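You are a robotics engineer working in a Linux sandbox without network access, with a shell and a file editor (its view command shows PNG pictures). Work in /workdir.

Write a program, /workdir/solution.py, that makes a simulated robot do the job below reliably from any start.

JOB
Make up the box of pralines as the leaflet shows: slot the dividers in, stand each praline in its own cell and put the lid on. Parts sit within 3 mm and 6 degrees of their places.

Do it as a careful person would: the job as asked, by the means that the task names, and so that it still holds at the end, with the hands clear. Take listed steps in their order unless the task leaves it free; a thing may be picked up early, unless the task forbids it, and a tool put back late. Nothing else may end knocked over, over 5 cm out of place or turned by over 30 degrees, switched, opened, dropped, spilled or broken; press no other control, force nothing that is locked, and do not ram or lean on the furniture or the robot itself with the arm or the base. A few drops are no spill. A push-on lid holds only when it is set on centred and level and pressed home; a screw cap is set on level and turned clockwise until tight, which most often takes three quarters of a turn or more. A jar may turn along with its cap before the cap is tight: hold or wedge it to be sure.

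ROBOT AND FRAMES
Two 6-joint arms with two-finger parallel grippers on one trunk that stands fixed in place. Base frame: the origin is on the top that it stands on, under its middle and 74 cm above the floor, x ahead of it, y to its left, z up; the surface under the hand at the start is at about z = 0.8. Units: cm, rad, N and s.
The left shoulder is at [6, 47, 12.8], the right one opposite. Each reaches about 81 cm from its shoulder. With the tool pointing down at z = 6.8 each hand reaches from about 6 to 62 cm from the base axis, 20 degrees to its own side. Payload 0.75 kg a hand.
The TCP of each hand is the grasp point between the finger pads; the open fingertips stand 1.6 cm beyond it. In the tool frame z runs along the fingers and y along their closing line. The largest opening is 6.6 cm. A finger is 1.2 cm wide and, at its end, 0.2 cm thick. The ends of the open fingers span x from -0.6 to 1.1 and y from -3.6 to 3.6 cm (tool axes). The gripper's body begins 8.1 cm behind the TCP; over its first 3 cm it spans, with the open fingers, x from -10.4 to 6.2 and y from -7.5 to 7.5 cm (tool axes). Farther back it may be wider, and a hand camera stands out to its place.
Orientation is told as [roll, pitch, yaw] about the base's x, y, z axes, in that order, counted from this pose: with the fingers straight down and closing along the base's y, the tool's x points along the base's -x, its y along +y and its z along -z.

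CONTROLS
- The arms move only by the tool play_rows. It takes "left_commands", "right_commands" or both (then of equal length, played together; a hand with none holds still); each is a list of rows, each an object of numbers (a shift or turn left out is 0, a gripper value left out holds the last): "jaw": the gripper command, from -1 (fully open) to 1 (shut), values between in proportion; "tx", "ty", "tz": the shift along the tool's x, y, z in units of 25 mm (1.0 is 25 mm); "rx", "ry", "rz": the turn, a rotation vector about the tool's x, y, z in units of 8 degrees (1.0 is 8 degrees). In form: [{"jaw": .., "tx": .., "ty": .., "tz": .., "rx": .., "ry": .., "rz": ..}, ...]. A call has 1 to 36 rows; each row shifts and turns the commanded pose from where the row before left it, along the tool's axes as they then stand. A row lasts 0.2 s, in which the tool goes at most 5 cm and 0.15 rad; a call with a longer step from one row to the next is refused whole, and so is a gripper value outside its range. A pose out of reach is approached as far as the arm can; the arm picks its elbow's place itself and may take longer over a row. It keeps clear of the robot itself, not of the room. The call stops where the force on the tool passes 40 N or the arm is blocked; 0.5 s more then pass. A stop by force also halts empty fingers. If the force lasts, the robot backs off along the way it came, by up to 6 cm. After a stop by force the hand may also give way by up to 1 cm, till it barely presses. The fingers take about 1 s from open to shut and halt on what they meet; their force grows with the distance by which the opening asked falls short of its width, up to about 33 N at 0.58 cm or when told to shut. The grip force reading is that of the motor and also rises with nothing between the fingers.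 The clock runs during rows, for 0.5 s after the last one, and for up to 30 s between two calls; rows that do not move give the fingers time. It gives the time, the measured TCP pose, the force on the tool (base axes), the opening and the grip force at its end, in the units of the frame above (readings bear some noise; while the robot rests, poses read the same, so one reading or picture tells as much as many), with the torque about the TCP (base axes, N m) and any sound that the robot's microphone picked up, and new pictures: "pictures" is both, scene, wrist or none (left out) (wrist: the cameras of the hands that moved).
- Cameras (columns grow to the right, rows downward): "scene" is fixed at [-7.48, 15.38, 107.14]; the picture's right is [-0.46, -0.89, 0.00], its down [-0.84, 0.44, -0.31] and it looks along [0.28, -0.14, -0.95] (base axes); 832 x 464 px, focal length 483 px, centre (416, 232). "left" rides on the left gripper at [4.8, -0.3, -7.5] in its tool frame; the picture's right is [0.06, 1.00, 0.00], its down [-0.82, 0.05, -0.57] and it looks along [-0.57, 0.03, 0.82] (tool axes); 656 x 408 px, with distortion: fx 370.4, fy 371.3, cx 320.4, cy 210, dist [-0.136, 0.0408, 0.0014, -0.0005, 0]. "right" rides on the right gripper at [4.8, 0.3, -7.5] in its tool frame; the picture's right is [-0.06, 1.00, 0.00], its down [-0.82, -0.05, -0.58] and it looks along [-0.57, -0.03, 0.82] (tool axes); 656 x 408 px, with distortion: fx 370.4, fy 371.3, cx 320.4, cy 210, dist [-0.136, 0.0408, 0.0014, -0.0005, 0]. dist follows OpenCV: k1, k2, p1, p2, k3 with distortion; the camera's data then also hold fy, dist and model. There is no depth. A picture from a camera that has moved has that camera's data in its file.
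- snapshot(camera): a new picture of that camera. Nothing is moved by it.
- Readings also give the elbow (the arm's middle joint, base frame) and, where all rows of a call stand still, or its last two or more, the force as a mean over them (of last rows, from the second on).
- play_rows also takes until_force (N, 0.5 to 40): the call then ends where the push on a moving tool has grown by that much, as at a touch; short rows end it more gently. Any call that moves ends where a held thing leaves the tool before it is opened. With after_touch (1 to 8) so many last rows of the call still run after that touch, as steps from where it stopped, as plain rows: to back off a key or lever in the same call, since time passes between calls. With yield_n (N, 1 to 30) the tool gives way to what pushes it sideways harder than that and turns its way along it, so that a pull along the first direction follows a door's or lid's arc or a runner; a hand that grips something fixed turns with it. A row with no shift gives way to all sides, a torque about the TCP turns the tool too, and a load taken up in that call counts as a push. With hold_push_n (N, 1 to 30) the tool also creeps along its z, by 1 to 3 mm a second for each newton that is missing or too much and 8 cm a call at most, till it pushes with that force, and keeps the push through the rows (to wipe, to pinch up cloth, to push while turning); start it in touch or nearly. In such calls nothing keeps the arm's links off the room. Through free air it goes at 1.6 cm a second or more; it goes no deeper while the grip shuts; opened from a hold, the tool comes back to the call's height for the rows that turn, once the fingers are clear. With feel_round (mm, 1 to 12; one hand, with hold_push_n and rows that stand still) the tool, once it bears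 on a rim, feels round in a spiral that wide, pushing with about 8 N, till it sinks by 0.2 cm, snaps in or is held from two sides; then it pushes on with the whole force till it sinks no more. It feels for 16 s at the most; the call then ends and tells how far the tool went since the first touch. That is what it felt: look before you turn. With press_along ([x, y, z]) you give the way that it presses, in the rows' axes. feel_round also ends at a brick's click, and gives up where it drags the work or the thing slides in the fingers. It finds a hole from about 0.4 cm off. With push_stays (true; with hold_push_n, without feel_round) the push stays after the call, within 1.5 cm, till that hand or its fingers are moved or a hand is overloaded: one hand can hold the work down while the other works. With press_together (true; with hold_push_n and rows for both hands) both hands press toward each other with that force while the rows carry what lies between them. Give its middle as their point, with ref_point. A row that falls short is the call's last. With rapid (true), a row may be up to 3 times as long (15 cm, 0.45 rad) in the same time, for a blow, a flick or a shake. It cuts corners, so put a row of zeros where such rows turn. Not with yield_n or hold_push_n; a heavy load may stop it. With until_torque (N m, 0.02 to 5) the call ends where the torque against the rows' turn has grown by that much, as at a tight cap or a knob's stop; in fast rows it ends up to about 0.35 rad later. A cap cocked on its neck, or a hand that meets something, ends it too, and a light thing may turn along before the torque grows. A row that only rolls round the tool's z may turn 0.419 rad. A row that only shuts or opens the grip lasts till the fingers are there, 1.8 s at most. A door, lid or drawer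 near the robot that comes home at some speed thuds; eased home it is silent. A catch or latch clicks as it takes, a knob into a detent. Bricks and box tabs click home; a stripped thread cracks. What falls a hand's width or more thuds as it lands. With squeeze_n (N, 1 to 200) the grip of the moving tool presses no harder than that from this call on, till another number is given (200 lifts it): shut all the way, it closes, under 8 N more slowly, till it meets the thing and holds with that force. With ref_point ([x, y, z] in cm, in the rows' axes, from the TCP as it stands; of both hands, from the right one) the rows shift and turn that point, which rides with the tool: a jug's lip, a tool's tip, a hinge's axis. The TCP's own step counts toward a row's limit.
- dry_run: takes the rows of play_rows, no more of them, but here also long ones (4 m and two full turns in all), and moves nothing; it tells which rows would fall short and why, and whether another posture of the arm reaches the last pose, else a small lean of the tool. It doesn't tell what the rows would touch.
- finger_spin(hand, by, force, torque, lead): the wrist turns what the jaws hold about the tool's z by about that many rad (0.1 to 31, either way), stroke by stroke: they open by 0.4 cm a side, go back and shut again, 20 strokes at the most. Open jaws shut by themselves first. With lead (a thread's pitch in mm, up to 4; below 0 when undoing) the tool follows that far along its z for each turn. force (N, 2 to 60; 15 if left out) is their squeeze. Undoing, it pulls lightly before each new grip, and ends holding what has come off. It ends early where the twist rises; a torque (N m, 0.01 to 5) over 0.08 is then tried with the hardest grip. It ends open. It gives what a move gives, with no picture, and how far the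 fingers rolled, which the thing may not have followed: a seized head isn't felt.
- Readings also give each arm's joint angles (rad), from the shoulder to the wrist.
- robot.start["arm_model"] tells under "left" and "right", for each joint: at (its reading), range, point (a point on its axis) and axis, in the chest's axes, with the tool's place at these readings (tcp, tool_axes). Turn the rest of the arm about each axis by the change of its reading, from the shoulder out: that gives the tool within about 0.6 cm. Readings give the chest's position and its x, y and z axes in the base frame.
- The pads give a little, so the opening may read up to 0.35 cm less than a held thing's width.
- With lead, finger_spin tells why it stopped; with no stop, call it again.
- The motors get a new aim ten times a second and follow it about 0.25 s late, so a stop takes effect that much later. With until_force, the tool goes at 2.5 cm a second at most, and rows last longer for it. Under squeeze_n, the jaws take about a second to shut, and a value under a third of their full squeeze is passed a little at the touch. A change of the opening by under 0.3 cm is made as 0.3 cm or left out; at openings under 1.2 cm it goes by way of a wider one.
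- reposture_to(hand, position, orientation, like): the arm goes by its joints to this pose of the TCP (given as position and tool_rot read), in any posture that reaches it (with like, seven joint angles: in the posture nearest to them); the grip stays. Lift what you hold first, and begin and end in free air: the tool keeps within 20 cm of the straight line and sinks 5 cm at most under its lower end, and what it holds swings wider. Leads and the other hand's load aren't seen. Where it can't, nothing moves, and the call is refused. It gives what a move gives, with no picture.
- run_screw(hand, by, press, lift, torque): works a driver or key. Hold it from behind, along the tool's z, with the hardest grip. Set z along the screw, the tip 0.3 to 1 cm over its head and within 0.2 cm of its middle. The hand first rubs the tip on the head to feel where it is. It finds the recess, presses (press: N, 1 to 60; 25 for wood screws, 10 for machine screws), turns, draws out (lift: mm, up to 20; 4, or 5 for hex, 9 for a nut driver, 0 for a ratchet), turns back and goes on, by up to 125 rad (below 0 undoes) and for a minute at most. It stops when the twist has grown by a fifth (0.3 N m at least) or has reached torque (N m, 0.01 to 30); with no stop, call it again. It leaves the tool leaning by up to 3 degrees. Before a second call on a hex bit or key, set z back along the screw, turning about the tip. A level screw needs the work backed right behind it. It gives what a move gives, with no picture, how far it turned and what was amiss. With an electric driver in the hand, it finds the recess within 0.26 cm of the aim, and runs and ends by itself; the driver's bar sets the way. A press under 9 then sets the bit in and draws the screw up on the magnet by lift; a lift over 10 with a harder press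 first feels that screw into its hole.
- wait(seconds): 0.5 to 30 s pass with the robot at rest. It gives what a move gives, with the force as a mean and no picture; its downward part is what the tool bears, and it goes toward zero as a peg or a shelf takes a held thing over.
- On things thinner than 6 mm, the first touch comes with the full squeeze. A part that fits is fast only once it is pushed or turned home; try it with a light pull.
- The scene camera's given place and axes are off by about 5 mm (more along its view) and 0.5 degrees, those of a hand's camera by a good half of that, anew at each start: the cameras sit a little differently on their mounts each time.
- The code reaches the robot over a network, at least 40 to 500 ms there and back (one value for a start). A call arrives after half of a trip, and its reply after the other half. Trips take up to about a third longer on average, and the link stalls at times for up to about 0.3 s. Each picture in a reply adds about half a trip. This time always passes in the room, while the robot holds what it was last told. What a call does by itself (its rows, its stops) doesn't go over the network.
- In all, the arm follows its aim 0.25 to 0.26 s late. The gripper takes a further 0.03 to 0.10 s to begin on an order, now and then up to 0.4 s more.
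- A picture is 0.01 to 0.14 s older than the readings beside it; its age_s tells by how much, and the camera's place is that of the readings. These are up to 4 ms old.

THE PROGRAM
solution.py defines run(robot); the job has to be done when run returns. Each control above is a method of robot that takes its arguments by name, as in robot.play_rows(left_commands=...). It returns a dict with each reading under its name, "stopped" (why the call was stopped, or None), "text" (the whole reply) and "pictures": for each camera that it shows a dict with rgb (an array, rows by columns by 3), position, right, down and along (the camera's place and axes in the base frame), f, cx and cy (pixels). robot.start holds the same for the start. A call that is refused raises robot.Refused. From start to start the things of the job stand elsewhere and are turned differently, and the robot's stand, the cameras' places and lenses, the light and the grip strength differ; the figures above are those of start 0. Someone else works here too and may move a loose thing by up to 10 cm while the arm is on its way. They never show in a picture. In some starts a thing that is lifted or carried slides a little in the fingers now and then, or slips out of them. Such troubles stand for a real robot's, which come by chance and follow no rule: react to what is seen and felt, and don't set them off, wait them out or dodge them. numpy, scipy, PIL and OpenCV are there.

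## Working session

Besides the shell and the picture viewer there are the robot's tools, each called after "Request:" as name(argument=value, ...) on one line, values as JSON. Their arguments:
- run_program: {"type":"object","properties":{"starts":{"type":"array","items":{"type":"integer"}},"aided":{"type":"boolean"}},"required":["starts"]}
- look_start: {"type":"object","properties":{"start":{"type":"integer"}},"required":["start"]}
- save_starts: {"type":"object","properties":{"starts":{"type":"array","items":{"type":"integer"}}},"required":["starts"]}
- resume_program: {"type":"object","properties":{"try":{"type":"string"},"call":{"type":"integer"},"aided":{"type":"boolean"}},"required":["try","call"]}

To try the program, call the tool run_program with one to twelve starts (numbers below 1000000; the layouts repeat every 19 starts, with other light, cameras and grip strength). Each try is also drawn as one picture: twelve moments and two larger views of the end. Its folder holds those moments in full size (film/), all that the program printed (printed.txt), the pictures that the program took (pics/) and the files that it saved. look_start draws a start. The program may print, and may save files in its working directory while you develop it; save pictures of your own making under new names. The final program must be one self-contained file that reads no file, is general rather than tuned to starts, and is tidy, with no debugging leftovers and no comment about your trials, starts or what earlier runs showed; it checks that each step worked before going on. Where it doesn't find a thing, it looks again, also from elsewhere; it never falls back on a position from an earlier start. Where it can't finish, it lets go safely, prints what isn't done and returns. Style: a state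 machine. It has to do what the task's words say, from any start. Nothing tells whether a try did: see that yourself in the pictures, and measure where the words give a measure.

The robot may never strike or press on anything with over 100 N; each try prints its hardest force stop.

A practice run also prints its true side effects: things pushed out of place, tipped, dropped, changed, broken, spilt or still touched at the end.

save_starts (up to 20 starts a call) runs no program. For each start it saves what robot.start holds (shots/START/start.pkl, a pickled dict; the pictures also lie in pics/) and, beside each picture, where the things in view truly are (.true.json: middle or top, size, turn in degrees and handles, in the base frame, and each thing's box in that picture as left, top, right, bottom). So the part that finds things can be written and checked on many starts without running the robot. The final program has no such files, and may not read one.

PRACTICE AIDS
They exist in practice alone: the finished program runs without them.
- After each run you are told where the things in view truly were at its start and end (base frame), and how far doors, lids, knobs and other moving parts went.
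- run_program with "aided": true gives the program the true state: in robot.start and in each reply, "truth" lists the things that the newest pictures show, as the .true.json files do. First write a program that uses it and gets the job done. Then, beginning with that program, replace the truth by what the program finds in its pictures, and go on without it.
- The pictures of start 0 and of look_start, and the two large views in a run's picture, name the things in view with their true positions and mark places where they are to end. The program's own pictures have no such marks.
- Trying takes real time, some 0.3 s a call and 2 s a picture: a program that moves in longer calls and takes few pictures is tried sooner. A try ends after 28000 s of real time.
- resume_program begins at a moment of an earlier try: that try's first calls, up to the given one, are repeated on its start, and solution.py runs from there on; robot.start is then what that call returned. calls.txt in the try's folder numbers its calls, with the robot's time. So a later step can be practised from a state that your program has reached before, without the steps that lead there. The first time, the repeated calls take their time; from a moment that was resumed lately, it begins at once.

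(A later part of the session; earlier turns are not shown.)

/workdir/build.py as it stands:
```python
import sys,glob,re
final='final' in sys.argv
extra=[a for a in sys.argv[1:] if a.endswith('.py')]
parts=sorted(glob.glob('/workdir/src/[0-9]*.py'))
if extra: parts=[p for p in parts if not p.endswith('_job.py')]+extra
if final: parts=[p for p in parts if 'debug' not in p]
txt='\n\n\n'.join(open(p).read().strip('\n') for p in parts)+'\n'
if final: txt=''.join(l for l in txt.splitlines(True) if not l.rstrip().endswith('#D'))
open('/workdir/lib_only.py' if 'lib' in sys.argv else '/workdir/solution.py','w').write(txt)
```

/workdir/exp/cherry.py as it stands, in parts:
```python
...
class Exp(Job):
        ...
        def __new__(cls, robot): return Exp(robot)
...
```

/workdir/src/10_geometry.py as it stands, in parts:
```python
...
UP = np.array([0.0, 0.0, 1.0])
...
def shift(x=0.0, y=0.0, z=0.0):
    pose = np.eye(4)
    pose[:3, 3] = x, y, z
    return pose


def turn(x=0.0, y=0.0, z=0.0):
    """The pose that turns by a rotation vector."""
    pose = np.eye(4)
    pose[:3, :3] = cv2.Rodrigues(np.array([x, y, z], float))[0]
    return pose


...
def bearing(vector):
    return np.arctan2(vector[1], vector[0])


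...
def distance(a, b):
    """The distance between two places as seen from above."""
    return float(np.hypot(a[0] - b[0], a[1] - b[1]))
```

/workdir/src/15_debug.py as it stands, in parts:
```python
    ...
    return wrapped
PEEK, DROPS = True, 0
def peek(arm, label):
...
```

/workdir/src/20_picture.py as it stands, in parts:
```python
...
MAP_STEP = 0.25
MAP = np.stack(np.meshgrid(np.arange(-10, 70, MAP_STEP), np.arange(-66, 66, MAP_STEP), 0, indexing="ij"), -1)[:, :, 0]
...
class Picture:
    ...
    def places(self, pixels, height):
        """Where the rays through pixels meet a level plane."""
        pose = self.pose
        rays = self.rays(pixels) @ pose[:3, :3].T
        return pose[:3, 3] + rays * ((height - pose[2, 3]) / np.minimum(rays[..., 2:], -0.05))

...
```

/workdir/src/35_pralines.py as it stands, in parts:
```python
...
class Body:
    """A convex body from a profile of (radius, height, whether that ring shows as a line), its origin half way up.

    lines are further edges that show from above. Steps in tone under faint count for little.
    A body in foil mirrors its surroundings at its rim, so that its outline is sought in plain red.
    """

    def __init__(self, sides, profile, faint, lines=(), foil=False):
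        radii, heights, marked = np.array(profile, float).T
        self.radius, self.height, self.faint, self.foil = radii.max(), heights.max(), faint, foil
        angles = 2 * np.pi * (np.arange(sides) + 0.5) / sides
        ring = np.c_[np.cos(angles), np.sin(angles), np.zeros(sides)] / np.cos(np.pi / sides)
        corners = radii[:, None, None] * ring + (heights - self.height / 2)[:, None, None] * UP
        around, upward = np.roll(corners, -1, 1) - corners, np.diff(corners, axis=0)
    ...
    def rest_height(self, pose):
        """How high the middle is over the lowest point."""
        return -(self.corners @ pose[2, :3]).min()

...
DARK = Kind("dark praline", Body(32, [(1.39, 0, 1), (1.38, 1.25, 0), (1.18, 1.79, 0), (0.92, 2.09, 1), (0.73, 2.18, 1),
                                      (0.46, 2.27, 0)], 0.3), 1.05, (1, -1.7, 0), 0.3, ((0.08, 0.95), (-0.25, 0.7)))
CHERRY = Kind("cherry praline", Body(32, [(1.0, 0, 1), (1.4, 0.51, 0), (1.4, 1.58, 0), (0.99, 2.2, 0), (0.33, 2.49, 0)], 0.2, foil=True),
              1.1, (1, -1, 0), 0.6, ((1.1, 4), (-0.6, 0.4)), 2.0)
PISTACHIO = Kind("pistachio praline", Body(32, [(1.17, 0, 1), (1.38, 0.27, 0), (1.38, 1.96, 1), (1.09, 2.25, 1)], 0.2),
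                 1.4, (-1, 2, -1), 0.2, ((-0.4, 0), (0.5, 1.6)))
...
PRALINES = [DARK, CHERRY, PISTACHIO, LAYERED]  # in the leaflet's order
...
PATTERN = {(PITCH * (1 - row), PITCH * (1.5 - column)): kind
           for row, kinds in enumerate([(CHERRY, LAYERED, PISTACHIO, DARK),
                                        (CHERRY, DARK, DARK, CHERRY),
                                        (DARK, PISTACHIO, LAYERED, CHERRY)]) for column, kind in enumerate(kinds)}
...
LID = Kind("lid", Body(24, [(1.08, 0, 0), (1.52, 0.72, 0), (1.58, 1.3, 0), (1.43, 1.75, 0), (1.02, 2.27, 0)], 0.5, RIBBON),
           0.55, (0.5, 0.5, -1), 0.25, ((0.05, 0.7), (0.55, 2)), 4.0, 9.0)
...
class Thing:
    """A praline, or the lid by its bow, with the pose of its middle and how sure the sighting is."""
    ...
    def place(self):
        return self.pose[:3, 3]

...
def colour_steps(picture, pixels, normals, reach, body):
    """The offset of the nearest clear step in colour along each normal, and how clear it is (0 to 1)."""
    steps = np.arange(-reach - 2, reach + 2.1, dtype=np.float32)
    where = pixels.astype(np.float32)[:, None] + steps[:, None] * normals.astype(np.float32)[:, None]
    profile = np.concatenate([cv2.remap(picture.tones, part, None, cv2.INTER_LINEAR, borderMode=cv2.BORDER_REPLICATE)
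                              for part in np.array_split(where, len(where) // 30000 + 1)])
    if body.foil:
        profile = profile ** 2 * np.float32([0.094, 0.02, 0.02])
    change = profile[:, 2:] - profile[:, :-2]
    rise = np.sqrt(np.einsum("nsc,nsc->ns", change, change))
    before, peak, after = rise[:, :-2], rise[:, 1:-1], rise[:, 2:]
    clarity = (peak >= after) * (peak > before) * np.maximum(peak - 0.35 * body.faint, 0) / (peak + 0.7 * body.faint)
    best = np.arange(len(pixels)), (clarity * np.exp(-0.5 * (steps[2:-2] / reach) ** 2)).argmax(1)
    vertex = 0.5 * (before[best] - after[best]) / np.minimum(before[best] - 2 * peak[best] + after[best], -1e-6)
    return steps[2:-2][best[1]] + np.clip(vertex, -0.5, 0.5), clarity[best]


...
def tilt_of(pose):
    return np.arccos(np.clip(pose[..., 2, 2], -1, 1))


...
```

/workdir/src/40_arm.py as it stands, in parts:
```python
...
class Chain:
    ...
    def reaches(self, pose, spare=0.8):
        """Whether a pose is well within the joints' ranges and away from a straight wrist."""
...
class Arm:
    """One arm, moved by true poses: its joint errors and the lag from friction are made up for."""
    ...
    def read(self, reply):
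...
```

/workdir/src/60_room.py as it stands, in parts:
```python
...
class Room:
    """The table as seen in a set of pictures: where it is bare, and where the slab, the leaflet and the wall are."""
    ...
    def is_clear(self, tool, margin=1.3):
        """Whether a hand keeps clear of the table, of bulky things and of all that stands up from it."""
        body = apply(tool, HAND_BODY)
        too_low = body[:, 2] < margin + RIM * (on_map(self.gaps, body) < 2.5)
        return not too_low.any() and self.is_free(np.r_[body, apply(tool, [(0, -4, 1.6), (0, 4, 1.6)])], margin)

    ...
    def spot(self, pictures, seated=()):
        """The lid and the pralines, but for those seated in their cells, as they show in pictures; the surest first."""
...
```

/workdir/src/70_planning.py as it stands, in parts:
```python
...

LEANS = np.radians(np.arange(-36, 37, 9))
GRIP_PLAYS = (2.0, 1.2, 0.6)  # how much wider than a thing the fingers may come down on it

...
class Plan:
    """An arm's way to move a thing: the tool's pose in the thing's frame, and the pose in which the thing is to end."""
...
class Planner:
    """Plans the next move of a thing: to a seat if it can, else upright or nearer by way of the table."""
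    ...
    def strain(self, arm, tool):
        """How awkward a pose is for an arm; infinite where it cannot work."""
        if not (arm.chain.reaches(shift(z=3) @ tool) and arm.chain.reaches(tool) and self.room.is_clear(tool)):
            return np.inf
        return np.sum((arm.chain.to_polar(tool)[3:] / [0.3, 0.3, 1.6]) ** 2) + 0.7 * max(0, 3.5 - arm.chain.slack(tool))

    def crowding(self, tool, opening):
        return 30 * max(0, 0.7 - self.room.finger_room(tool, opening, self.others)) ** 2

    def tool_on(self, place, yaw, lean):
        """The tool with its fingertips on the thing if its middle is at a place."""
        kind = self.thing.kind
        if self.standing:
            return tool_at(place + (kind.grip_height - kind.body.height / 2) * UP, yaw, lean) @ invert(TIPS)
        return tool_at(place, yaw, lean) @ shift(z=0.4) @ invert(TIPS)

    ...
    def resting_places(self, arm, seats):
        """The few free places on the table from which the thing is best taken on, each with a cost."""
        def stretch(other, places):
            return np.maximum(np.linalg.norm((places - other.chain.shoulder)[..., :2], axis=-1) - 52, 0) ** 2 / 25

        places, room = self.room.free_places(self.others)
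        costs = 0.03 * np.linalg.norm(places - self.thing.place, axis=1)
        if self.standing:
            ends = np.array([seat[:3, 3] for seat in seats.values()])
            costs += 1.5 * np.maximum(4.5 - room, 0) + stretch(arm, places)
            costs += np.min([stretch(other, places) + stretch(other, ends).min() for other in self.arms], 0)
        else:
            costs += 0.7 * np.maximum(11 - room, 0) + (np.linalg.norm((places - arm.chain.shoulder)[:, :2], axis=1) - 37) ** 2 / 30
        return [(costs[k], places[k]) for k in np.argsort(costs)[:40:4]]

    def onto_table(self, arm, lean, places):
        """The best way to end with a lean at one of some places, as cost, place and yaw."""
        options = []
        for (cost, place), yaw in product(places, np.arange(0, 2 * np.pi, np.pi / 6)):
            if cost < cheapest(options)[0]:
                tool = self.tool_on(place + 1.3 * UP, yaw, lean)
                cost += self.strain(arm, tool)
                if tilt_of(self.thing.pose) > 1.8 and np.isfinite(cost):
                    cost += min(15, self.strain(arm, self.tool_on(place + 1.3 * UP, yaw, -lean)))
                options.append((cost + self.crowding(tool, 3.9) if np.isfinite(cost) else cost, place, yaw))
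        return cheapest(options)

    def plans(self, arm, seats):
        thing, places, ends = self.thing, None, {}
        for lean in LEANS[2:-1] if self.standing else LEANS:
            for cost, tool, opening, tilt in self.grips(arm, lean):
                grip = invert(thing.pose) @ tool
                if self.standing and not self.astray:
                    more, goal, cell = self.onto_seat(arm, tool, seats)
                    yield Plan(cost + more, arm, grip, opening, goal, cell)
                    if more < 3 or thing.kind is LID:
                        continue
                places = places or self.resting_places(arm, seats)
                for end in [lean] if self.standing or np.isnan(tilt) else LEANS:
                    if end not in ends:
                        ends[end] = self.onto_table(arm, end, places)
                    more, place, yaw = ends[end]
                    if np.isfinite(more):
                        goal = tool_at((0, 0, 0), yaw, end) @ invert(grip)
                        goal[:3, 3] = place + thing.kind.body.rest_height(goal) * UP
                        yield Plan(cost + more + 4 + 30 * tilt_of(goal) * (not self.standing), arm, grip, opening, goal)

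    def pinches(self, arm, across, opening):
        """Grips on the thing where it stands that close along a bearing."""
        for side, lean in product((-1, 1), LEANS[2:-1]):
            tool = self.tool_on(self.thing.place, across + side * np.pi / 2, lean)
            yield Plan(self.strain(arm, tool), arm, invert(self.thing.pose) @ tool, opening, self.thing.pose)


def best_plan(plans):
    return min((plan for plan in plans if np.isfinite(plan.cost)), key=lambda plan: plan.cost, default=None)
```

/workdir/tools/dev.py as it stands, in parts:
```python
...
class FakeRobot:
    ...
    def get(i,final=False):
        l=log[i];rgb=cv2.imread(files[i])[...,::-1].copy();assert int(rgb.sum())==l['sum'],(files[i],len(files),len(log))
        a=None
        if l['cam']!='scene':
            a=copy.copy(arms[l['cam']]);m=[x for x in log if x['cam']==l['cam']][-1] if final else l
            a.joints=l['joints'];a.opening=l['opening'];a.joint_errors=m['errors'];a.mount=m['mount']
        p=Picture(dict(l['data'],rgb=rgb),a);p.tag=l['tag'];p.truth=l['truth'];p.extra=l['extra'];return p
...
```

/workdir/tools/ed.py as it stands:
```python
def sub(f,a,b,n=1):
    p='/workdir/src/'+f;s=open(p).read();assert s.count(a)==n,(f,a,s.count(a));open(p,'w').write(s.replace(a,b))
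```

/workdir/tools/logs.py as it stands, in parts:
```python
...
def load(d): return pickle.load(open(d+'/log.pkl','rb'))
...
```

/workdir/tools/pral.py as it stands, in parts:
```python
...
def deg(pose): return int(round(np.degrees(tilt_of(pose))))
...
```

```bash
cd /workdir && python - <<'EOF'
import sys;sys.path.insert(0,'tools')
from ed import sub
f='35_pralines.py'
sub(f,'''    A body in foil mirrors its surroundings at its rim, so that its outline is sought in plain red.
''','''    Red foil mirrors its surroundings at its rim; there its true outline shows as a small step in red.
''')
sub(f,"(0.33, 2.49, 0)], 0.2, foil=True),","(0.33, 2.49, 0)], 0.7, foil=True),")
sub(f,"((1.1, 4), (-0.6, 0.4)), 2.0)","((1.1, 4), (-0.6, 0.4)), 1.8)")
sub(f,'''    if body.foil:
        profile = profile ** 2 * np.float32([0.094, 0.02, 0.02])
    change = profile[:, 2:] - profile[:, :-2]
''','''    change = profile[:, 2:] - profile[:, :-2]
    if body.foil and reach < 6:
        change[..., 0] *= np.interp(profile[:, 1:-1, 1] / profile[:, 1:-1, 0], (0.55, 0.7), (1, 6))
''')
EOF
export OMP_NUM_THREADS=1; python t66.py 0 > o1 & python t66.py 1 > o2; wait; cat o1 o2 | sort -n | grep -v inspect | cut -c1-80
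```

```text
2 cell vi right 52 56 [ 3.41  4.79 55.65] err [-0.67  0.57] z 4.9 
3 cell vi left 52 49 [ 2.87  4.83 48.69] err [-0.69  2.06] z 5.4 
7 cell vi right 0 0 [5.22 5.32 6.31] err [-0.17  0.11] z 1.1 
8 cell vi left 0 0 [5.08 5.04 0.22] err [-0.09  0.63] z 1.3 
13 cell vi left 52 51 [ 3.07  4.6  50.83] err [-0.8   0.54] z 5.4 
14 cell vi right 52 52 [ 1.99  3.2  51.93] err [-0.83 -1.54] z 3.9 
16 cell vi left 0 0 [5.08 5.19 1.63] err [-0.06  0.01] z 1.6 
17 cell vi right 0 0 [3.05 3.06 0.91] err [ 0.07 -0.66] z 0.4 
18 BOX left 0 0 [ 2.95  3.01 14.35] err [-0.    0.61] z 0.5
18 BOX left 0 0 [3.72 3.75 5.09] err [ 0.02 -0.02] z 1.5
18 BOX left 52 51 [ 2.79  3.5  50.78] err [-0.5  -0.21] z 5.0
18 BOX left 52 65 [ 2.14  2.87 64.85] err [0.41 4.17] z 3.3
19 BOX right 0 0 [ 2.56  2.94 52.75] err [ 0.17 -0.75] z 0.6
19 BOX right 0 0 [3.82 3.82 2.88] err [-0.14  0.09] z 1.1
19 BOX right 52 49 [ 2.13  2.74 49.21] err [ 0.49 -1.41] z 3.7
19 BOX right 52 55 [ 3.24  4.09 55.32] err [ 0.46 -0.54] z 4.1
22 cell vi right 52 53 [ 2.96  4.39 53.11] err [-0.66 -0.29] z 4.7 
23 cell vi left 52 52 [ 2.39  4.38 51.87] err [-0.74  1.28] z 5.9 
25 cell vi right 0 0 [4.17 4.23 1.08] err [-1.27  1.11] z 1.1 
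26 cell vi left 0 0 [ 4.05  4.27 36.12] err [-1.32  1.54] z 1.3 
29 cell vi left 0 0 [4.34 4.42 2.98] err [-1.27  0.27] z 1.8 
30 cell vi right 0 0 [2.83 2.95 3.29] err [-1.79 -1.55] z 1.5 
32 cell vi left 0 0 [4.27 4.41 6.2 ] err [0.49 0.77] z 1.5 
33 cell vi right 0 0 [3.13 3.29 5.79] err [-0.3  -1.58] z 2.2 
34 BOX left 0 0 [ 2.4   2.68 55.07] err [-0.27  1.42] z 1.3
34 BOX left 0 0 [ 2.86  3.35 35.38] err [-0.51  0.34] z 1.6
34 BOX left 0 0 [ 3.58  4.14 53.42] err [0.57 0.75] z 1.5
34 BOX left 51 50 [ 1.75  2.33 49.62] err [0.58 4.35] z 4.2
35 BOX right 0 0 [ 3.33  3.67 37.65] err [-0.44  0.19] z 1.5
35 BOX right 0 52 [ 2.45  3.22 52.35] err [ 0.18 -0.93] z 0.3
35 BOX right 0 53 [ 2.35  3.   52.51] err [-0.87 -1.5 ] z 0.7
35 BOX right 51 0 [ 3.08  3.56 45.75] err [0.63 1.35] z 5.5
38 cell vi right 52 54 [ 3.17  5.04 54.15] err [-1.49 -0.78] z 4.3 
39 cell vi left 52 51 [ 2.99  4.7  50.61] err [-1.52  0.88] z 6.2 
41 cell vi right 0 0 [4.91 4.92 1.87] err [-0.74 -0.55] z 0.9 
42 cell vi left 0 0 [4.51 4.46 5.51] err [-0.71 -0.09] z 1.4 
45 cell vi right 0 0 [4.39 4.44 1.86] err [-0.71 -1.06] z 1.1 
46 cell vi left 0 0 [ 4.33  4.44 39.23] err [-0.82 -0.41] z 1.6 
48 cell vi right 0 0 [4.85 4.89 1.92] err [-1.07 -0.94] z 0.9 
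49 cell vi left 0 0 [4.57 4.56 0.52] err [-1.17 -0.39] z 1.5 
50 BOX left 0 0 [ 2.73  3.2  39.08] err [-0.68  0.37] z 1.1
50 BOX left 0 0 [ 3.66  3.91 38.06] err [-0.8  -0.44] z 1.7
50 BOX left 0 0 [ 3.84  3.98 27.46] err [-1.41 -0.22] z 1.8
50 BOX left 52 52 [ 2.03  2.63 52.26] err [-2.46  3.34] z 4.2
51 BOX right 0 0 [ 2.76  3.04 58.03] err [-0.42 -1.38] z 0.8
51 BOX right 0 0 [ 3.37  3.55 47.98] err [-1.02 -0.89] z 0.6
51 BOX right 0 0 [ 3.82  4.18 40.42] err [-0.5  -0.36] z 1.2
51 BOX right 52 50 [ 3.14  4.04 50.08] err [-1.41 -0.45] z 4.6
```

```bash
cd /workdir && python - <<'EOF'
import sys;sys.path.insert(0,'tools')
from ed import sub
f='35_pralines.py'
sub(f,'''        change[..., 0] *= np.interp(profile[:, 1:-1, 1] / profile[:, 1:-1, 0], (0.55, 0.7), (1, 6))
''','''        change *= 0.07 * (profile[:, 2:] + profile[:, :-2])
        change[..., 0] *= np.interp(profile[:, 1:-1, 1] / profile[:, 1:-1, 0], (0.5, 0.65), (0.4, 4.5))
''')
EOF
export OMP_NUM_THREADS=1; python t66.py 0 > o1 & python t66.py 1 > o2; wait; cat o1 o2 | sort -n | cut -c1-80 | tr -s ' '
```

```text
0 inspect right 0 0 [4.03 4.05 0.88] 
1 inspect right 52 49 [ 2.47 3.65 49.14] 
2 cell vi right 52 55 [ 3.44 5.06 55.12] err [-0.5 0.88] z 3.4 
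3 cell vi left 52 48 [ 2.99 4.9 47.94] err [-0.47 1.67] z 3.8 
4 inspect right 0 0 [3.66 3.71 1.61] 
6 inspect right 0 0 [3.75 3.81 3.47] 
7 cell vi right 0 0 [5.43 5.46 1.41] err [-0.03 0.39] z -0.1 
8 cell vi left 0 0 [5.25 5.26 0.43] err [0.08 0.37] z 0.1 
9 inspect right 124 123 [ 1.83 4.14 122.95] 
10 inspect right 124 123 [ 1.98 3.9 122.53] 
11 inspect right 51 51 [ 2.33 3.75 50.87] 
12 inspect left 52 52 [ 2.15 3.93 52.16] 
13 cell vi left 52 51 [ 3.03 4.82 51.27] err [-0.47 0.33] z 3.9 
14 cell vi right 52 52 [ 1.99 3.25 52.17] err [-0.38 -0.71] z 3.2 
15 inspect left 0 0 [4.53 4.59 1.42] 
16 cell vi left 0 0 [5.16 5.25 1.42] err [ 0.11 -0.2 ] z 0.4 
17 cell vi right 0 0 [3.38 3.35 0.75] err [ 0.19 -0.43] z 0.1 
18 BOX left 0 0 [ 3.16 3.18 65.28] err [0.03 0.56] z 0.4
18 BOX left 0 0 [3.96 3.99 2.71] err [ 0.16 -0.18] z 0.4
18 BOX left 52 50 [ 2.99 3.76 50.37] err [-0.06 -0.48] z 3.8
18 BOX left 52 66 [ 2.47 2.99 66.31] err [0.53 3.66] z 2.6
19 BOX right 0 0 [ 2.73 2.78 38.12] err [ 0.2 -0.72] z 0.3
19 BOX right 0 0 [3.91 3.86 0.93] err [0.06 0.28] z 0.2
19 BOX right 52 47 [ 2.43 3.15 47.16] err [-0.85 -0.2 ] z 3.7
19 BOX right 52 56 [ 3.51 4.37 55.65] err [ 0.59 -0.29] z 3.3
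20 inspect right 0 0 [ 2.25 1.48 36.49] 
21 inspect right 52 52 [ 2.46 3.91 51.9 ] 
22 cell vi right 52 53 [ 3. 4.53 53.42] err [-0.55 0.07] z 3.5 
23 cell vi left 52 51 [ 2.58 4.68 50.62] err [-0.59 0.92] z 4.2 
24 inspect right 0 0 [3.98 4.04 1.97] 
25 cell vi right 0 0 [4.32 4.32 0.19] err [-1.15 1.35] z 0.0 
26 cell vi left 0 0 [ 4.13 4.2 36.13] err [-1.08 1.31] z -0.0 
27 inspect right 25 29 [ 2.23 3.33 28.61] 
28 inspect left 0 0 [3.06 3.29 5.02] 
29 cell vi left 0 0 [4.4 4.44 1.63] err [-1.04 0.1 ] z 0.4 
30 cell vi right 0 0 [3.03 3.13 4.89] err [-1.4 -0.8] z 0.7 
31 inspect left 0 0 [4.11 4.13 1.23] 
32 cell vi left 0 0 [4.21 4.3 3.91] err [0.76 0.53] z -0.1 
33 cell vi right 0 0 [3.23 3.36 3.99] err [ 0.3 -0.36] z 0.9 
34 BOX left 0 0 [ 2.61 2.82 31.76] err [-0.12 0.98] z 0.5
34 BOX left 0 0 [ 3.23 3.5 34.88] err [-0.08 0.15] z 0.4
34 BOX left 0 0 [ 3.81 4.11 27.22] err [0.76 0.58] z 0.3
34 BOX left 51 68 [ 2.06 2.53 67.85] err [0.37 4.2 ] z 2.9
35 BOX right 0 0 [ 2.68 3.12 55.55] err [ 0.02 -0.58] z 0.5
35 BOX right 0 0 [3.69 3.84 4.01] err [-0.19 0.45] z 0.4
35 BOX right 0 51 [ 2.67 3.2 51.37] err [ 0.27 -0.59] z -0.3
35 BOX right 51 55 [ 3.26 4.02 55.01] err [0.4 0.17] z 3.9
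36 inspect right 0 0 [4.45 4.37 2.78] 
37 inspect right 52 54 [ 3.17 4.6 53.58] 
38 cell vi right 52 53 [ 3.19 5.31 53.13] err [-1.3 -0.37] z 3.2 
39 cell vi left 52 51 [ 3.18 5.08 50.57] err [-1.32 0.43] z 4.4 
40 inspect right 0 0 [3.96 4.01 3.58] 
41 cell vi right 0 0 [5.08 5.1 1.92] err [-0.62 -0.24] z -0.1 
42 cell vi left 0 0 [4.7 4.63 1.55] err [-0.69 -0.34] z 0.3 
43 inspect right 0 0 [4.05 4.15 3.04] 
45 cell vi right 0 0 [4.69 4.79 1.55] err [-0.6 -0.76] z 0.2 
46 cell vi left 0 0 [4.45 4.48 1.7 ] err [-0.72 -0.69] z 0.4 
47 inspect right 0 0 [4.5 4.62 2.51] 
48 cell vi right 0 0 [5.15 5.15 0.75] err [-0.92 -0.68] z 0.0 
49 cell vi left 0 0 [4.78 4.78 0.9 ] err [-1.02 -0.68] z 0.1 
50 BOX left 0 0 [ 3.21 3.47 33.52] err [-0.56 -0.1 ] z 0.1
50 BOX left 0 0 [ 3.86 4.11 41.04] err [-0.71 -0.64] z 0.5
50 BOX left 0 0 [4.26 4.28 1.27] err [-1.09 -0.44] z 0.6
50 BOX left 52 0 [ 2.62 2.7 27.04] err [-1.34 2.04] z 4.1
51 BOX right 0 0 [ 4.22 4.33 41.38] err [-0.55 -0.26] z 0.2
51 BOX right 0 0 [3.05 3.19 3.19] err [-0.37 -1.01] z 0.3
51 BOX right 0 0 [3.67 3.63 1.19] err [-0.98 -0.77] z 0.2
51 BOX right 52 53 [ 3.45 4.6 53.02] err [-1.3 -0.28] z 3.5
52 inspect left 180 180 [ 3.36 4.92 179.89] 
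53 inspect left 123 123 [ 2.68 4.82 123.02] 
54 inspect left 124 124 [ 3.28 5.28 124.03] 
55 inspect left 124 124 [ 2.97 5.16 124.05] 
```

```bash
cd /workdir && cat > t68.py <<'EOF'
exec(open('/workdir/tools/pral.py').read())
def room_of(run):
    f=f'/workdir/room_{run}.pkl';st,log,get=load(run);arms=[Arm(FakeRobot(st),c) for c in('left','right')]
    if not os.path.exists(f):
        P=[get(i) for i,l in enumerate(log) if l['tag']=='survey'][:11]
        L=int(run.split('start')[1])%19;bc={1:(21,0),6:(21,0),17:(31,-5),5:(31,-5),0:(31,5),4:(26,5)}.get(L,(31,10))
        R=Room(P,shift(*bc));T=R.spot(P);pickle.dump((R.__dict__,[(t.kind.name,t.pose,t.merit) for t in T]),open(f,'wb'))
    d,T=pickle.load(open(f,'rb'));R=Room.__new__(Room);R.__dict__=d
    return R,arms,[Thing({k.name:k for k in PRALINES+[LID]}[n],p,m) for n,p,m in T]
def settle(kind,goal):
    t=deg(goal);r={CHERRY:0 if t<33 else 52 if t<63 else 124 if t<150 else 180,DARK:0 if t<45 else 90 if t<118 else 140,PISTACHIO:0 if t<40 else 90 if t<135 else 180}[kind]
    p=shift(*goal[:3,3])@turn(z=bearing(goal[:3,2]))@shift(np.radians(r-t)*1.4)@turn(y=np.radians(r));p[2,3]=kind.body.rest_height(p);return p
def simulate(R,arms,things,t,verbose=True):
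    others=[o for o in things if distance(o.place,t.place)>2.2];out=[]
    seats={c:R.box@shift(*c,t.kind.seat_height) for c in PATTERN if PATTERN[c] is t.kind}
    for step in range(8):
        t0=time.time();pl=Planner(R,arms,t,others);plan=best_plan(p for a in arms for p in pl.plans(a,seats))
        if plan is None: out.append('NONE');break
        if plan.cell: out.append('cell');break
        t=Thing(t.kind,settle(t.kind,plan.goal));out.append(f"{plan.arm.name[0]}{plan.cost:.0f}({plan.goal[0,3]:.0f},{plan.goal[1,3]:.0f}){deg(plan.goal)}>{deg(t.pose)} {time.time()-t0:.0f}s")
    return out
if __name__=='__main__':
    run=sys.argv[1];R,arms,things=room_of(run);print([(t.kind.name[:2],round(t.merit)) for t in things])
    im=np.dstack([np.clip(R.elbow_room*15,0,255)]*3).astype(np.uint8)
    for t in things: cv2.circle(im,tuple(((t.place[:2]-MAP[0,0,:2])/MAP_STEP)[::-1].astype(int)),6,(0,0,255),-1)
    cv2.imwrite(f'v/room{run[-3:]}.png',im[::-1,::-1])
    rng=np.random.default_rng(0)
    for t in [t for t in things if t.kind in (CHERRY,)]:
        tilt=rng.choice([180,124]);p=shift(*t.place)@turn(z=rng.uniform(0,6.3))@turn(y=np.radians(tilt))
        print(t.place.round(),tilt,simulate(R,arms,things,Thing(CHERRY,p)),flush=True)
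EOF
export OMP_NUM_THREADS=1; (python t68.py 021_start132;python t68.py 021_start120) > o1 & (python t68.py 021_start125;python t68.py 021_start117) > o2; wait; cat o1 o2; python -c "
import cv2,numpy as np
I=[cv2.imread(f'/workdir/v/room{k}.png') for k in (132,120,125,117)];cv2.imwrite('/workdir/v/a.png',np.vstack([np.hstack(I[:2]),np.hstack(I[2:])]))"
```

```text
[('li', 49), ('la', 35), ('la', 34), ('da', 33), ('pi', 24), ('pi', 23), ('da', 17), ('ch', 16), ('ch', 13), ('ch', 13), ('ch', 13), ('da', 13), ('da', 12), ('li', 8), ('li', 5), ('li', 4), ('li', 4), ('li', 4), ('li', 3)]
[17. -5.  1.] 124 ['r48(8,-14)63>124 2s', 'r47(8,-14)63>124 3s', 'r47(8,-14)63>124 2s', 'r47(8,-14)63>124 2s', 'r47(8,-14)63>124 2s', 'r47(8,-14)63>124 2s', 'r47(8,-14)63>124 2s', 'r47(8,-14)63>124 2s']
[ 47. -25.   1.] 124 ['r65(8,-14)98>124 1s', 'r49(8,-14)70>124 2s', 'r48(8,-14)63>124 2s', 'r50(8,-14)71>124 2s', 'r50(8,-14)71>124 2s', 'r50(8,-14)71>124 2s', 'r50(8,-14)71>124 2s', 'r50(8,-14)71>124 2s']
[20.  4.  1.] 180 ['r77(8,-14)117>124 2s', 'r48(8,-14)63>124 2s', 'r50(8,-14)71>124 2s', 'r50(8,-14)71>124 2s', 'r50(8,-14)71>124 2s', 'r50(8,-14)71>124 2s', 'r50(8,-14)71>124 2s', 'r50(8,-14)71>124 2s']
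[ 44. -35.   1.] 180 ['r76(42,-44)117>124 1s', 'r47(42,-44)63>124 1s', 'r50(42,-44)71>124 1s', 'r50(42,-44)71>124 1s', 'r50(42,-44)71>124 1s', 'r50(42,-44)71>124 1s', 'r50(42,-44)71>124 1s', 'r50(42,-44)71>124 2s']
[('li', 38), ('da', 28), ('da', 28), ('pi', 24), ('la', 23), ('la', 18), ('pi', 18), ('da', 14), ('ch', 14), ('ch', 13), ('ch', 12), ('ch', 11), ('da', 8), ('li', 5), ('li', 3), ('li', 3)]
[ 26. -29.   1.] 124 ['r109(44,-45)88>124 1s', 'r46(44,-45)52>52 1s', 'r11(44,-45)2>0 1s', 'cell']
[ 39. -22.   1.] 124 ['r64(44,-38)98>124 1s', 'r50(44,-45)63>124 1s', 'r46(42,-50)52>52 1s', 'r10(42,-50)2>0 1s', 'cell']
[ 24. -48.   1.] 180 ['r76(41,-50)108>124 1s', 'r45(41,-50)52>52 1s', 'r10(42,-50)2>0 1s', 'cell']
[ 32. -41.   1.] 180 ['r77(40,-50)108>124 1s', 'r45(40,-50)52>52 2s', 'r10(42,-50)2>0 1s', 'cell']
[('li', 52), ('la', 49), ('la', 42), ('da', 34), ('da', 30), ('pi', 29), ('da', 28), ('da', 27), ('pi', 19), ('ch', 14), ('ch', 14), ('ch', 11), ('ch', 10), ('li', 4), ('li', 3)]
[50.  5.  1.] 124 ['l77(8,15)124>124 1s', 'l47(8,15)61>52 2s', 'l12(8,15)2>0 2s', 'cell']
[ 33. -36.   1.] 124 ['r49(40,-42)70>124 1s', 'r46(40,-42)61>52 1s', 'r10(40,-42)2>0 1s', 'cell']
[ 47. -32.   1.] 180 ['r76(44,-42)108>124 1s', 'r46(44,-42)52>52 1s', 'r10(44,-42)2>0 1s', 'cell']
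[ 48. -20.   1.] 180 ['r77(42,-44)117>124 1s', 'r46(42,-44)61>52 1s', 'r11(42,-44)2>0 1s', 'cell']
[('la', 52), ('li', 34), ('da', 34), ('da', 33), ('la', 32), ('da', 31), ('pi', 25), ('da', 25), ('pi', 19), ('ch', 15), ('ch', 12), ('ch', 12), ('ch', 12), ('li', 3)]
[ 32. -25.   1.] 124 ['r106(42,-42)97>124 2s', 'r46(42,-42)61>52 2s', 'r10(42,-42)2>0 1s', 'cell']
[33. -4.  1.] 124 ['r63(42,-42)70>124 2s', 'r46(42,-42)61>52 1s', 'r10(42,-42)2>0 1s', 'cell']
[48. -2.  1.] 180 ['r77(42,-42)117>124 2s', 'r47(42,-42)63>124 1s', 'r50(42,-42)71>124 1s', 'r50(42,-42)71>124 1s', 'r50(42,-42)71>124 1s', 'r50(42,-42)71>124 1s', 'r50(42,-42)71>124 1s', 'r50(42,-42)71>124 1s']
[44. -7.  1.] 180 ['r83(42,-42)126>124 2s', 'r47(42,-42)63>124 1s', 'r50(42,-42)71>124 1s', 'r50(42,-42)71>124 1s', 'r50(42,-42)71>124 2s', 'r50(42,-42)71>124 2s', 'r50(42,-42)71>124 2s', 'r50(42,-42)71>124 2s']
```

View /workdir/v/a.png

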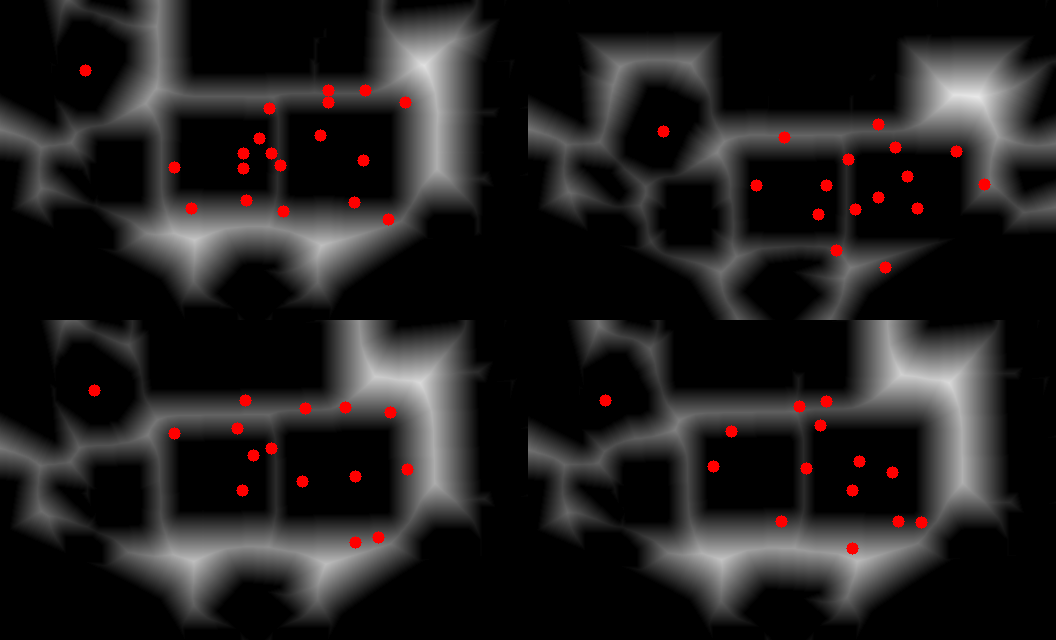

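```bash
cd /workdir && cat > t69.py <<'EOF'
exec(open('/workdir/t68.py').read().rsplit("if __name__",1)[0])
R,arms,things=room_of('021_start117');a=arms[1];print(a.chain.limits)
for place in ((42,-42),(48,-44),(8,-14),(36,-47)):
  t=Thing(CHERRY,shift(*place,1.35)@turn(y=2.16));pl=Planner(R,arms,t,[o for o in things]);out=bearing(t.place-a.chain.shoulder);print(place)
  for tw in range(-150,181,30):
    s=''
    for lean in range(-54,55,6):
        tool=pl.tool_on(t.place,out+np.radians(tw),np.radians(lean))
        s+='  r ' if not(a.chain.reaches(tool) and a.chain.reaches(shift(z=3)@tool)) else '  c ' if not R.is_clear(tool) else f"{pl.crowding(tool,4.8):3.0f} "
    print(f"{tw:5d}",s)
EOF
python t69.py; sed -n 130,251p src/40_arm.py
```

```text
[[-3.05  3.05]
 [-1.82  1.22]
 [ 0.03  3.11]
 [-3.05  3.05]
 [-1.83  2.2 ]
 [-3.05  3.05]]
(42, -42)
 -150   r   r   r   r   c   0   0   0   0   0   0   r   r   r   r   r   r   r   r 
 -120   c   c   c   c   c   0   0   0   0   0   0   0   0   0   0   0   c   c   c 
  -90   c   c   c   c   c   0   0   0   0   0   0   0   0   0   0   c   c   c   c 
  -60   c   c   c   c   c   0   0   0   0   0   0   0   0   0   0   0   c   c   c 
  -30   c   c   c   c   c   0   0   0   0   0   0   0   0   0   0   0   r   r   r 
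    0   r   c   c   0   0   0   0   0   0   0   0   0   0   0   r   r   r   r   r 
   30   c   c   c   0   0   0   0   0   0   0   0   0   0   0   0   0   r   r   r 
   60   c   c   c   c   c   0   0   0   0   0   0   0   0   0   0   0   c   c   c 
   90   c   c   c   c   c   0   0   0   0   0   0   0   0   0   0   0   c   c   c 
  120   c   c   c   c   c   0   0   0   0   0   0   0   0   0   0   0   c   c   c 
  150   r   r   r   r   c   0   0   0   0   0   0   r   r   r   r   r   r   r   r 
  180   r   r   r   r   r   r   r   r   r   r   r   r   r   r   r   r   r   r   r 
(48, -44)
 -150   r   r   r   c   c   0   0   0   0   0   0   r   r   r   r   r   r   r   r 
 -120   c   c   c   c   c   0   0   0   0   0   0   0   0   0   0   0   0   0   c 
  -90   c   c   c   c   c   0   0   0   0   0   0   0   0   0   0   0   0   0   c 
  -60   c   c   c   c   c   0   0   0   0   0   0   0   0   0   0   0   0   0   c 
  -30   r   r   c   c   c   0   0   0   0   0   0   0   0   0   0   0   r   r   r 
    0   r   r   c   0   0   0   0   0   0   0   0   0   0   0   r   r   r   r   r 
   30   r   r   c   0   0   0   0   0   0   0   0   0   0   0   0   0   r   r   r 
   60   c   c   c   0   0   0   0   0   0   0   0   0   0   0   0   c   c   c   c 
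   90   c   c   c   c   c   0   0   0   0   0   0   0   0   0   0   c   c   c   c 
  120   c   c   c   c   c   0   0   0   0   0   0   0   0   0   0   c   c   c   c 
  150   r   r   r   c   c   0   0   0   0   0   0   r   r   r   r   r   r   r   r 
  180   r   r   r   r   r   r   r   r   r   r   r   r   r   r   r   r   r   r   r 
(8, -14)
 -150   r   r   r   r   c   4   1   0   0   0   0   r   r   r   r   r   r   r   r 
 -120   c   c   c   c   c   0   0   0   0   0   0   0   c   c   c   c   c   c   c 
  -90   c   c   c   c   c   0   0   0   0   0   0   0   0   0   0   0   0   0   c 
  -60   c   c   c   c   c   0   0   0   0   0   0   0   0   0   0   0   c   c   c 
  -30   c   c   c   c   c  12   9   6   4   2   1   1   0   0   0   r   r   r   r 
    0   c   c   c   c   c   c   c   c   c   c   c   3   4   5   r   r   r   r   r 
   30   c   c   c   c   c   c   c   c   c   0   0   0   0   1   4   r   r   r   r 
   60   c   c   c   c   c   c   c   c   c   c   0   0   0   0   0   0   c   c   c 
   90   c   c   c   c   c   0   0   0   0   0   0   0   0   0   0   0   0   0   c 
  120   c   c   c   c   c   0   0   0   0   0   0   0   0   0   0   1   c   c   c 
  150   r   r   r   r   0   0   0   0   1   2   3   r   r   r   r   r   r   r   r 
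  180   r   r   r   r   r   r   r   r   r   r   r   r   r   r   r   r   r   r   r 
(36, -47)
 -150   r   r   r   r   c   0   0   0   0   0   0   r   r   r   r   r   r   r   r 
 -120   c   c   c   c   c   0   0   0   0   0   0   0   0   0   0   0   0   0   c 
  -90   c   c   c   c   c   0   0   0   0   0   0   0   0   0   0   0   0   0   c 
  -60   c   c   c   c   c   0   0   0   0   0   0   0   0   0   0   0   0   0   c 
  -30   c   c   c   c   c   0   0   0   0   0   0   0   0   0   0   r   r   r   r 
    0   c   c   c   c   c   0   0   0   0   0   0   0   0   0   r   r   r   r   r 
   30   c   c   c   0   0   0   0   0   0   0   0   0   0   0   0   r   r   r   r 
   60   c   c   c   c   c   0   0   0   0   0   0   0   0   0   0   c   c   c   c 
   90   c   c   c   c   c   0   0   0   0   0   0   0   0   0   0   c   c   c   c 
  120   c   c   c   c   c   0   0   0   0   0   0   0   0   0   0   c   c   c   c 
  150   r   r   r   r   0   0   0   0   0   0   0   r   r   r   r   r   r   r   r 
  180   r   r   r   r   r   r   r   r   r   r   r   r   r   r   r   r   r   r   r 

    def command_for(self, joints, ways):
        """The command under which the joints, moving in the given ways, come to these angles."""
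        load = np.hypot(*(apply(self.chain.pose(joints), self.chain.wrist) - self.chain.shoulder)[:2]) / 42
        return joints - SAG * [0, load, 1, 1, 1, 1] + ways * FRICTION * [1, load, 1, 1, 1, 1]

    def rows_to(self, command):
        """Take up a new command, and give the rows that lead to it from the last one."""
        step = to_vector(invert(self.chain.pose(self.command)) @ self.chain.pose(command)) / ROW_UNITS
        pieces = int(max(np.linalg.norm(step[:3]) / 1.9, np.linalg.norm(step[3:]))) + 1
        self.command = command
        return [dict(zip(("tx", "ty", "tz", "rx", "ry", "rz"), (step / pieces).tolist()))] * pieces

    def follow(self, path, trust=0.7):
        """Go through joint angles, and put a share of what is missed at the end down to drift of the command."""
        rows, last, ways = [], self.joints, np.zeros(6)
        for joints in path:
            change = joints - last
            moving = np.abs(change) > np.where(change * self.ways < 0, 0.001 + 0.35 * FRICTION, 0.0015)
            self.ways = np.where(moving, np.sign(change), self.ways)
            ways, last = np.where(moving, self.ways, ways), np.where(moving, joints, last)
            rows += self.rows_to(np.where(ways != 0, self.command_for(joints, ways), self.command))
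        self.play(rows + [{}])
        if trust:
            LAGS.append((self.name, self.joints.copy(), ways, self.joints - path[-1], len(rows), STATE["tag"]))  #D
            self.command = np.clip(self.command + trust * np.abs(ways) * (self.joints - path[-1]),
                                   self.command_for(self.joints, -1.5), self.command_for(self.joints, 1.5))

    def move(self, *goals, speed=2.5, **options):
        """Go along straight lines through poses, at speed cm a row, easing into the last."""
        path, pose, joints = [], self.pose, self.joints + self.joint_errors
        for goal in goals:
            change = difference(goal, pose)
            count = int(np.ceil(max(np.linalg.norm(change[:3]) / speed, np.linalg.norm(change[3:]) / 0.1, 1)))
            shares = np.arange(1, count + 1) / count
            if goal is goals[-1]:
                shares = np.r_[shares[:-1], 1 - 0.4 / count, 1 - 0.12 / count, 1]
            for share in shares:
                joints = self.chain.solve(self.within_reach(nudge(pose, share * change)), joints)
                path.append(joints - self.joint_errors)
            pose = goal
        self.follow(path, **options)

    def travel(self, goal, height, speed=3.5, load=()):
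        """Swing round the shoulder to a pose, no lower on the way than height.

        load are points of a wide thing in the tool's frame, which is kept level and clear.
        """
        start, end = (self.chain.to_polar(pose) for pose in (self.pose, goal))
        corners = [start.copy(), end.copy()]
        for corner in corners:
            corner[2] = max(corner[2], height)
        count = int(np.ceil(np.abs((corners[1] - corners[0]) / [3, 0.06, 3, 0.08, 0.08, 0.1]).max() * 3.5 / speed))
        poses = [self.chain.from_polar(polar) for polar in np.linspace(*corners, count + 1)]
        for pose in poses if len(load) else ():
            pose[:3, :3] = (turn(z=bearing(pose[:3, 1]) - bearing(goal[:3, 1])) @ goal)[:3, :3]
        if self.room:
            poses = [self.room.make_way(pose, load) for pose in poses]
        self.move(*poses[int(start[2] >= height):len(poses) - int(end[2] >= height)], goal, speed=speed * 1.3)

    def approach(self, goal, tolerance=0.07, tries=5, origin=2.3 * UP):
        """Come to a pose from a little way off, again and again, until the tool is close enough to it.

        Every joint runs in over some way, so that it is known on which side its friction leaves it.
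        """
        target = self.joints_for(goal)
        straight = self.joints_for(self.within_reach(shift(*origin) @ goal)) - target
        run_up = np.where(straight < 0, -1, 1) * np.maximum(np.abs(straight), 0.008)
        shares = (1, 1, 1, 0.7, 0.45, 0.2, 0) if np.linalg.norm(origin) < 1.5 else (1, 1, 0.7, 0.45, 0.25, 0.1, 0)
        for count in range(tries):
            way_back = [target + share * straight for share in (0.3, 0.6, 1)] if count else []
            self.follow(way_back + [target + share * run_up for share in shares], 1.4 / (2 + count))
            error = difference(goal, self.pose)
            if np.abs(error * [1, 1, 0.4, 4, 4, 8]).max() < tolerance * (1 + 0.15 * count):
                break
        note("  approach", count + 1, error * np.repeat([10, 57.3], 3))  #D
        self.check_arrival(goal, 0.8)

    def bear_down(self, force):
        """Lower the command bit by bit until the tool pushes down with a force."""
        for _ in range(4):
            if self.push < force:
                self.play(self.rows_to(self.chain.solve(shift(z=-0.25) @ self.chain.pose(self.command), self.command)) + [{}])

    def check_arrival(self, goal, tolerance):
        if np.linalg.norm(difference(goal, self.pose)[:3]) > tolerance:
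            self.command = self.joints
            raise Setback(f"the {self.name} hand did not get to its place")

    def viewpoint(self, target, gap, twist=0.0, lean=0.0):
        """A pose from which the camera looks at a place, twisted and leant from looking outward."""
        pose = tool_at((0, 0, 0), bearing(target - self.chain.shoulder) + twist, lean)
        camera = pose @ self.mount
        return self.within_reach(shift(*(target - camera[:3, 3] - gap * camera[:3, 2])) @ pose, 1.5)

    def within_reach(self, pose, spare=0.4):
        """The pose, drawn level towards the shoulder as far as needed."""
        inward = unit((self.chain.shoulder - apply(pose, self.chain.wrist)) * [1, 1, 0])
        for _ in range(5):
            pose = shift(*(inward * max(0.0, spare - self.chain.slack(pose)))) @ pose
        return pose

    def open_to(self, width):
        self.taken_at = None
        self.play([{"jaw": float(np.clip(1 - 2 * width / WIDEST, -1, 1))}])

    def squeeze(self, force):
        self.play([{"jaw": 1.0}], squeeze_n=force)
        self.taken_at = self.pose

    def lift_off(self):
        """Draw the open fingers straight up and out."""
        self.move(shift(z=0.8) @ self.pose, shift(z=3.5) @ self.pose, speed=0.6, trust=0)

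    def look(self):
        picture = Picture(self.robot.snapshot(camera=self.name)["pictures"][self.name], self)
        record(picture)  #D
        return picture


MOUNTS = {"left": np.array([4.625, -0.19, -7.629, -0.49, -0.462, 1.46]),
          "right": np.array([4.688, 0.236, -7.522, -0.469, -0.499, 1.574])}
```

```bash
cd /workdir && python - <<'EOF'
import sys;sys.path.insert(0,'tools')
from ed import sub
f='70_planning.py'
sub(f,"LEANS = np.radians(np.arange(-36, 37, 9))\n","""LEANS = np.radians(np.arange(-18, 28, 9))
TIPPING_LEANS = np.radians(np.arange(-36, 43, 6))
GOOD_TURN = np.radians(65)  # a lying praline that is turned by less and not stood up may roll back
""")
sub(f,"""        return [(costs[k], places[k]) for k in np.argsort(costs)[:40:4]]
""","""        chosen = []
        for _ in range(10):
            chosen.append((costs.min(), places[costs.argmin()]))
            costs = np.where(np.linalg.norm(places - chosen[-1][1], axis=1) < 3.5, np.inf, costs)
        return chosen
""")
sub(f,"""        \"\"\"The best way to end with a lean at one of some places, as cost, place and yaw.\"\"\"""","""        \"\"\"The best way to end with a lean at one of some places, with room for a further turn, as cost, place and yaw.\"\"\"""")
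sub(f,"""                if tilt_of(self.thing.pose) > 1.8 and np.isfinite(cost):
                    cost += min(15, self.strain(arm, self.tool_on(place + 1.3 * UP, yaw, -lean)))
""","""                for roll in (-1.5, 1.5) if tilt_of(self.thing.pose) > 1.4 and np.isfinite(cost) else ():
                    again = self.tool_on(place + 1.3 * UP + roll * turn(z=yaw)[:3, 0], yaw, lean - np.copysign(GOOD_TURN, lean))
                    cost += min(15, self.strain(arm, again)) / 2
""")
sub(f,"for lean in LEANS[2:-1] if self.standing else LEANS:","for lean in LEANS if self.standing else TIPPING_LEANS:")
sub(f,"np.isnan(tilt) else LEANS:","np.isnan(tilt) else TIPPING_LEANS:")
sub(f,"product((-1, 1), LEANS[2:-1])","product((-1, 1), LEANS)")
sub(f,"yield Plan(cost + more + 4 + 30 * tilt_of(goal) * (not self.standing), arm, grip, opening, goal)","yield Plan(cost + more + 4 + self.work_left(goal), arm, grip, opening, goal)")
sub(f,"""    def plans(self, arm, seats):""","""    def work_left(self, goal):
        \"\"\"The cost of the tilt that the thing still has at a goal.\"\"\"
        tilt = 0 if self.standing else tilt_of(goal)
        return 30 * tilt + 30 * (tilt > 0.45 and tilt_of(self.thing.pose) - tilt < GOOD_TURN - 0.02)

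    def plans(self, arm, seats):""")
EOF
export OMP_NUM_THREADS=1; (python t68.py 021_start132;python t68.py 021_start120) > o1 & (python t68.py 021_start125;python t68.py 021_start117) > o2; wait; cat o1 o2 | grep -v "^\[('"
```

```text
[17. -5.  1.] 124 ['r44(8,-14)48>52 4s', 'r11(8,-14)4>0 2s', 'cell']
[ 47. -25.   1.] 124 ['r91(8,-14)88>124 2s', 'r46(8,-14)58>52 3s', 'r11(8,-14)4>0 1s', 'cell']
[20.  4.  1.] 180 ['r75(8,-14)102>124 4s', 'r46(8,-14)58>52 4s', 'r11(8,-14)4>0 2s', 'cell']
[ 44. -35.   1.] 180 ['r72(42,-44)102>124 2s', 'r45(42,-44)54>52 3s', 'r10(42,-44)4>0 1s', 'cell']
[ 26. -29.   1.] 124 ['r111(44,-45)58>52 2s', 'r10(44,-45)4>0 1s', 'cell']
[ 39. -22.   1.] 124 ['r90(44,-45)83>124 2s', 'r43(44,-51)46>52 2s', 'r10(42,-50)4>0 1s', 'cell']
[ 24. -48.   1.] 180 ['r72(44,-45)102>124 2s', 'r42(44,-45)46>52 2s', 'r10(44,-45)4>0 1s', 'cell']
[ 32. -41.   1.] 180 ['r73(42,-45)102>124 2s', 'r42(42,-45)46>52 2s', 'r10(42,-45)4>0 1s', 'cell']
[50.  5.  1.] 124 ['r115(42,-44)124>124 1s', 'r44(42,-44)52>52 2s', 'r10(42,-44)4>0 1s', 'cell']
[ 33. -36.   1.] 124 ['r47(11,-10)58>52 2s', 'r11(11,-10)4>0 2s', 'cell']
[ 47. -32.   1.] 180 ['r72(44,-42)102>124 2s', 'r45(44,-42)54>52 3s', 'r10(44,-42)4>0 1s', 'cell']
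[ 48. -20.   1.] 180 ['r73(11,-10)102>124 2s', 'r46(11,-10)58>52 4s', 'r11(11,-10)4>0 2s', 'cell']
[ 32. -25.   1.] 124 ['r110(42,-46)58>52 2s', 'r11(42,-42)4>0 1s', 'cell']
[33. -4.  1.] 124 ['r62(42,-46)58>52 4s', 'r11(42,-42)4>0 1s', 'cell']
[48. -2.  1.] 180 ['r74(42,-42)108>124 3s', 'r45(42,-42)54>52 2s', 'r10(42,-42)4>0 1s', 'cell']
[44. -7.  1.] 180 ['r87(42,-46)114>124 3s', 'r47(42,-42)58>52 2s', 'r10(42,-42)4>0 1s', 'cell']
```

```bash
cd /workdir && python - <<'EOF'
import sys;sys.path.insert(0,'tools')
from ed import sub
sub('70_planning.py',"30 * tilt + 30 * (tilt","30 * tilt + 20 * (tilt")
sub('15_debug.py',"PEEK, DROPS = True, 0","PEEK, DROPS = False, 0.22")
EOF
python build.py; python -c "import ast;ast.parse(open('solution.py').read())"; df -h . | tail -1
```

```text
/dev/vda        252G  2.2G   79G   3% /
```

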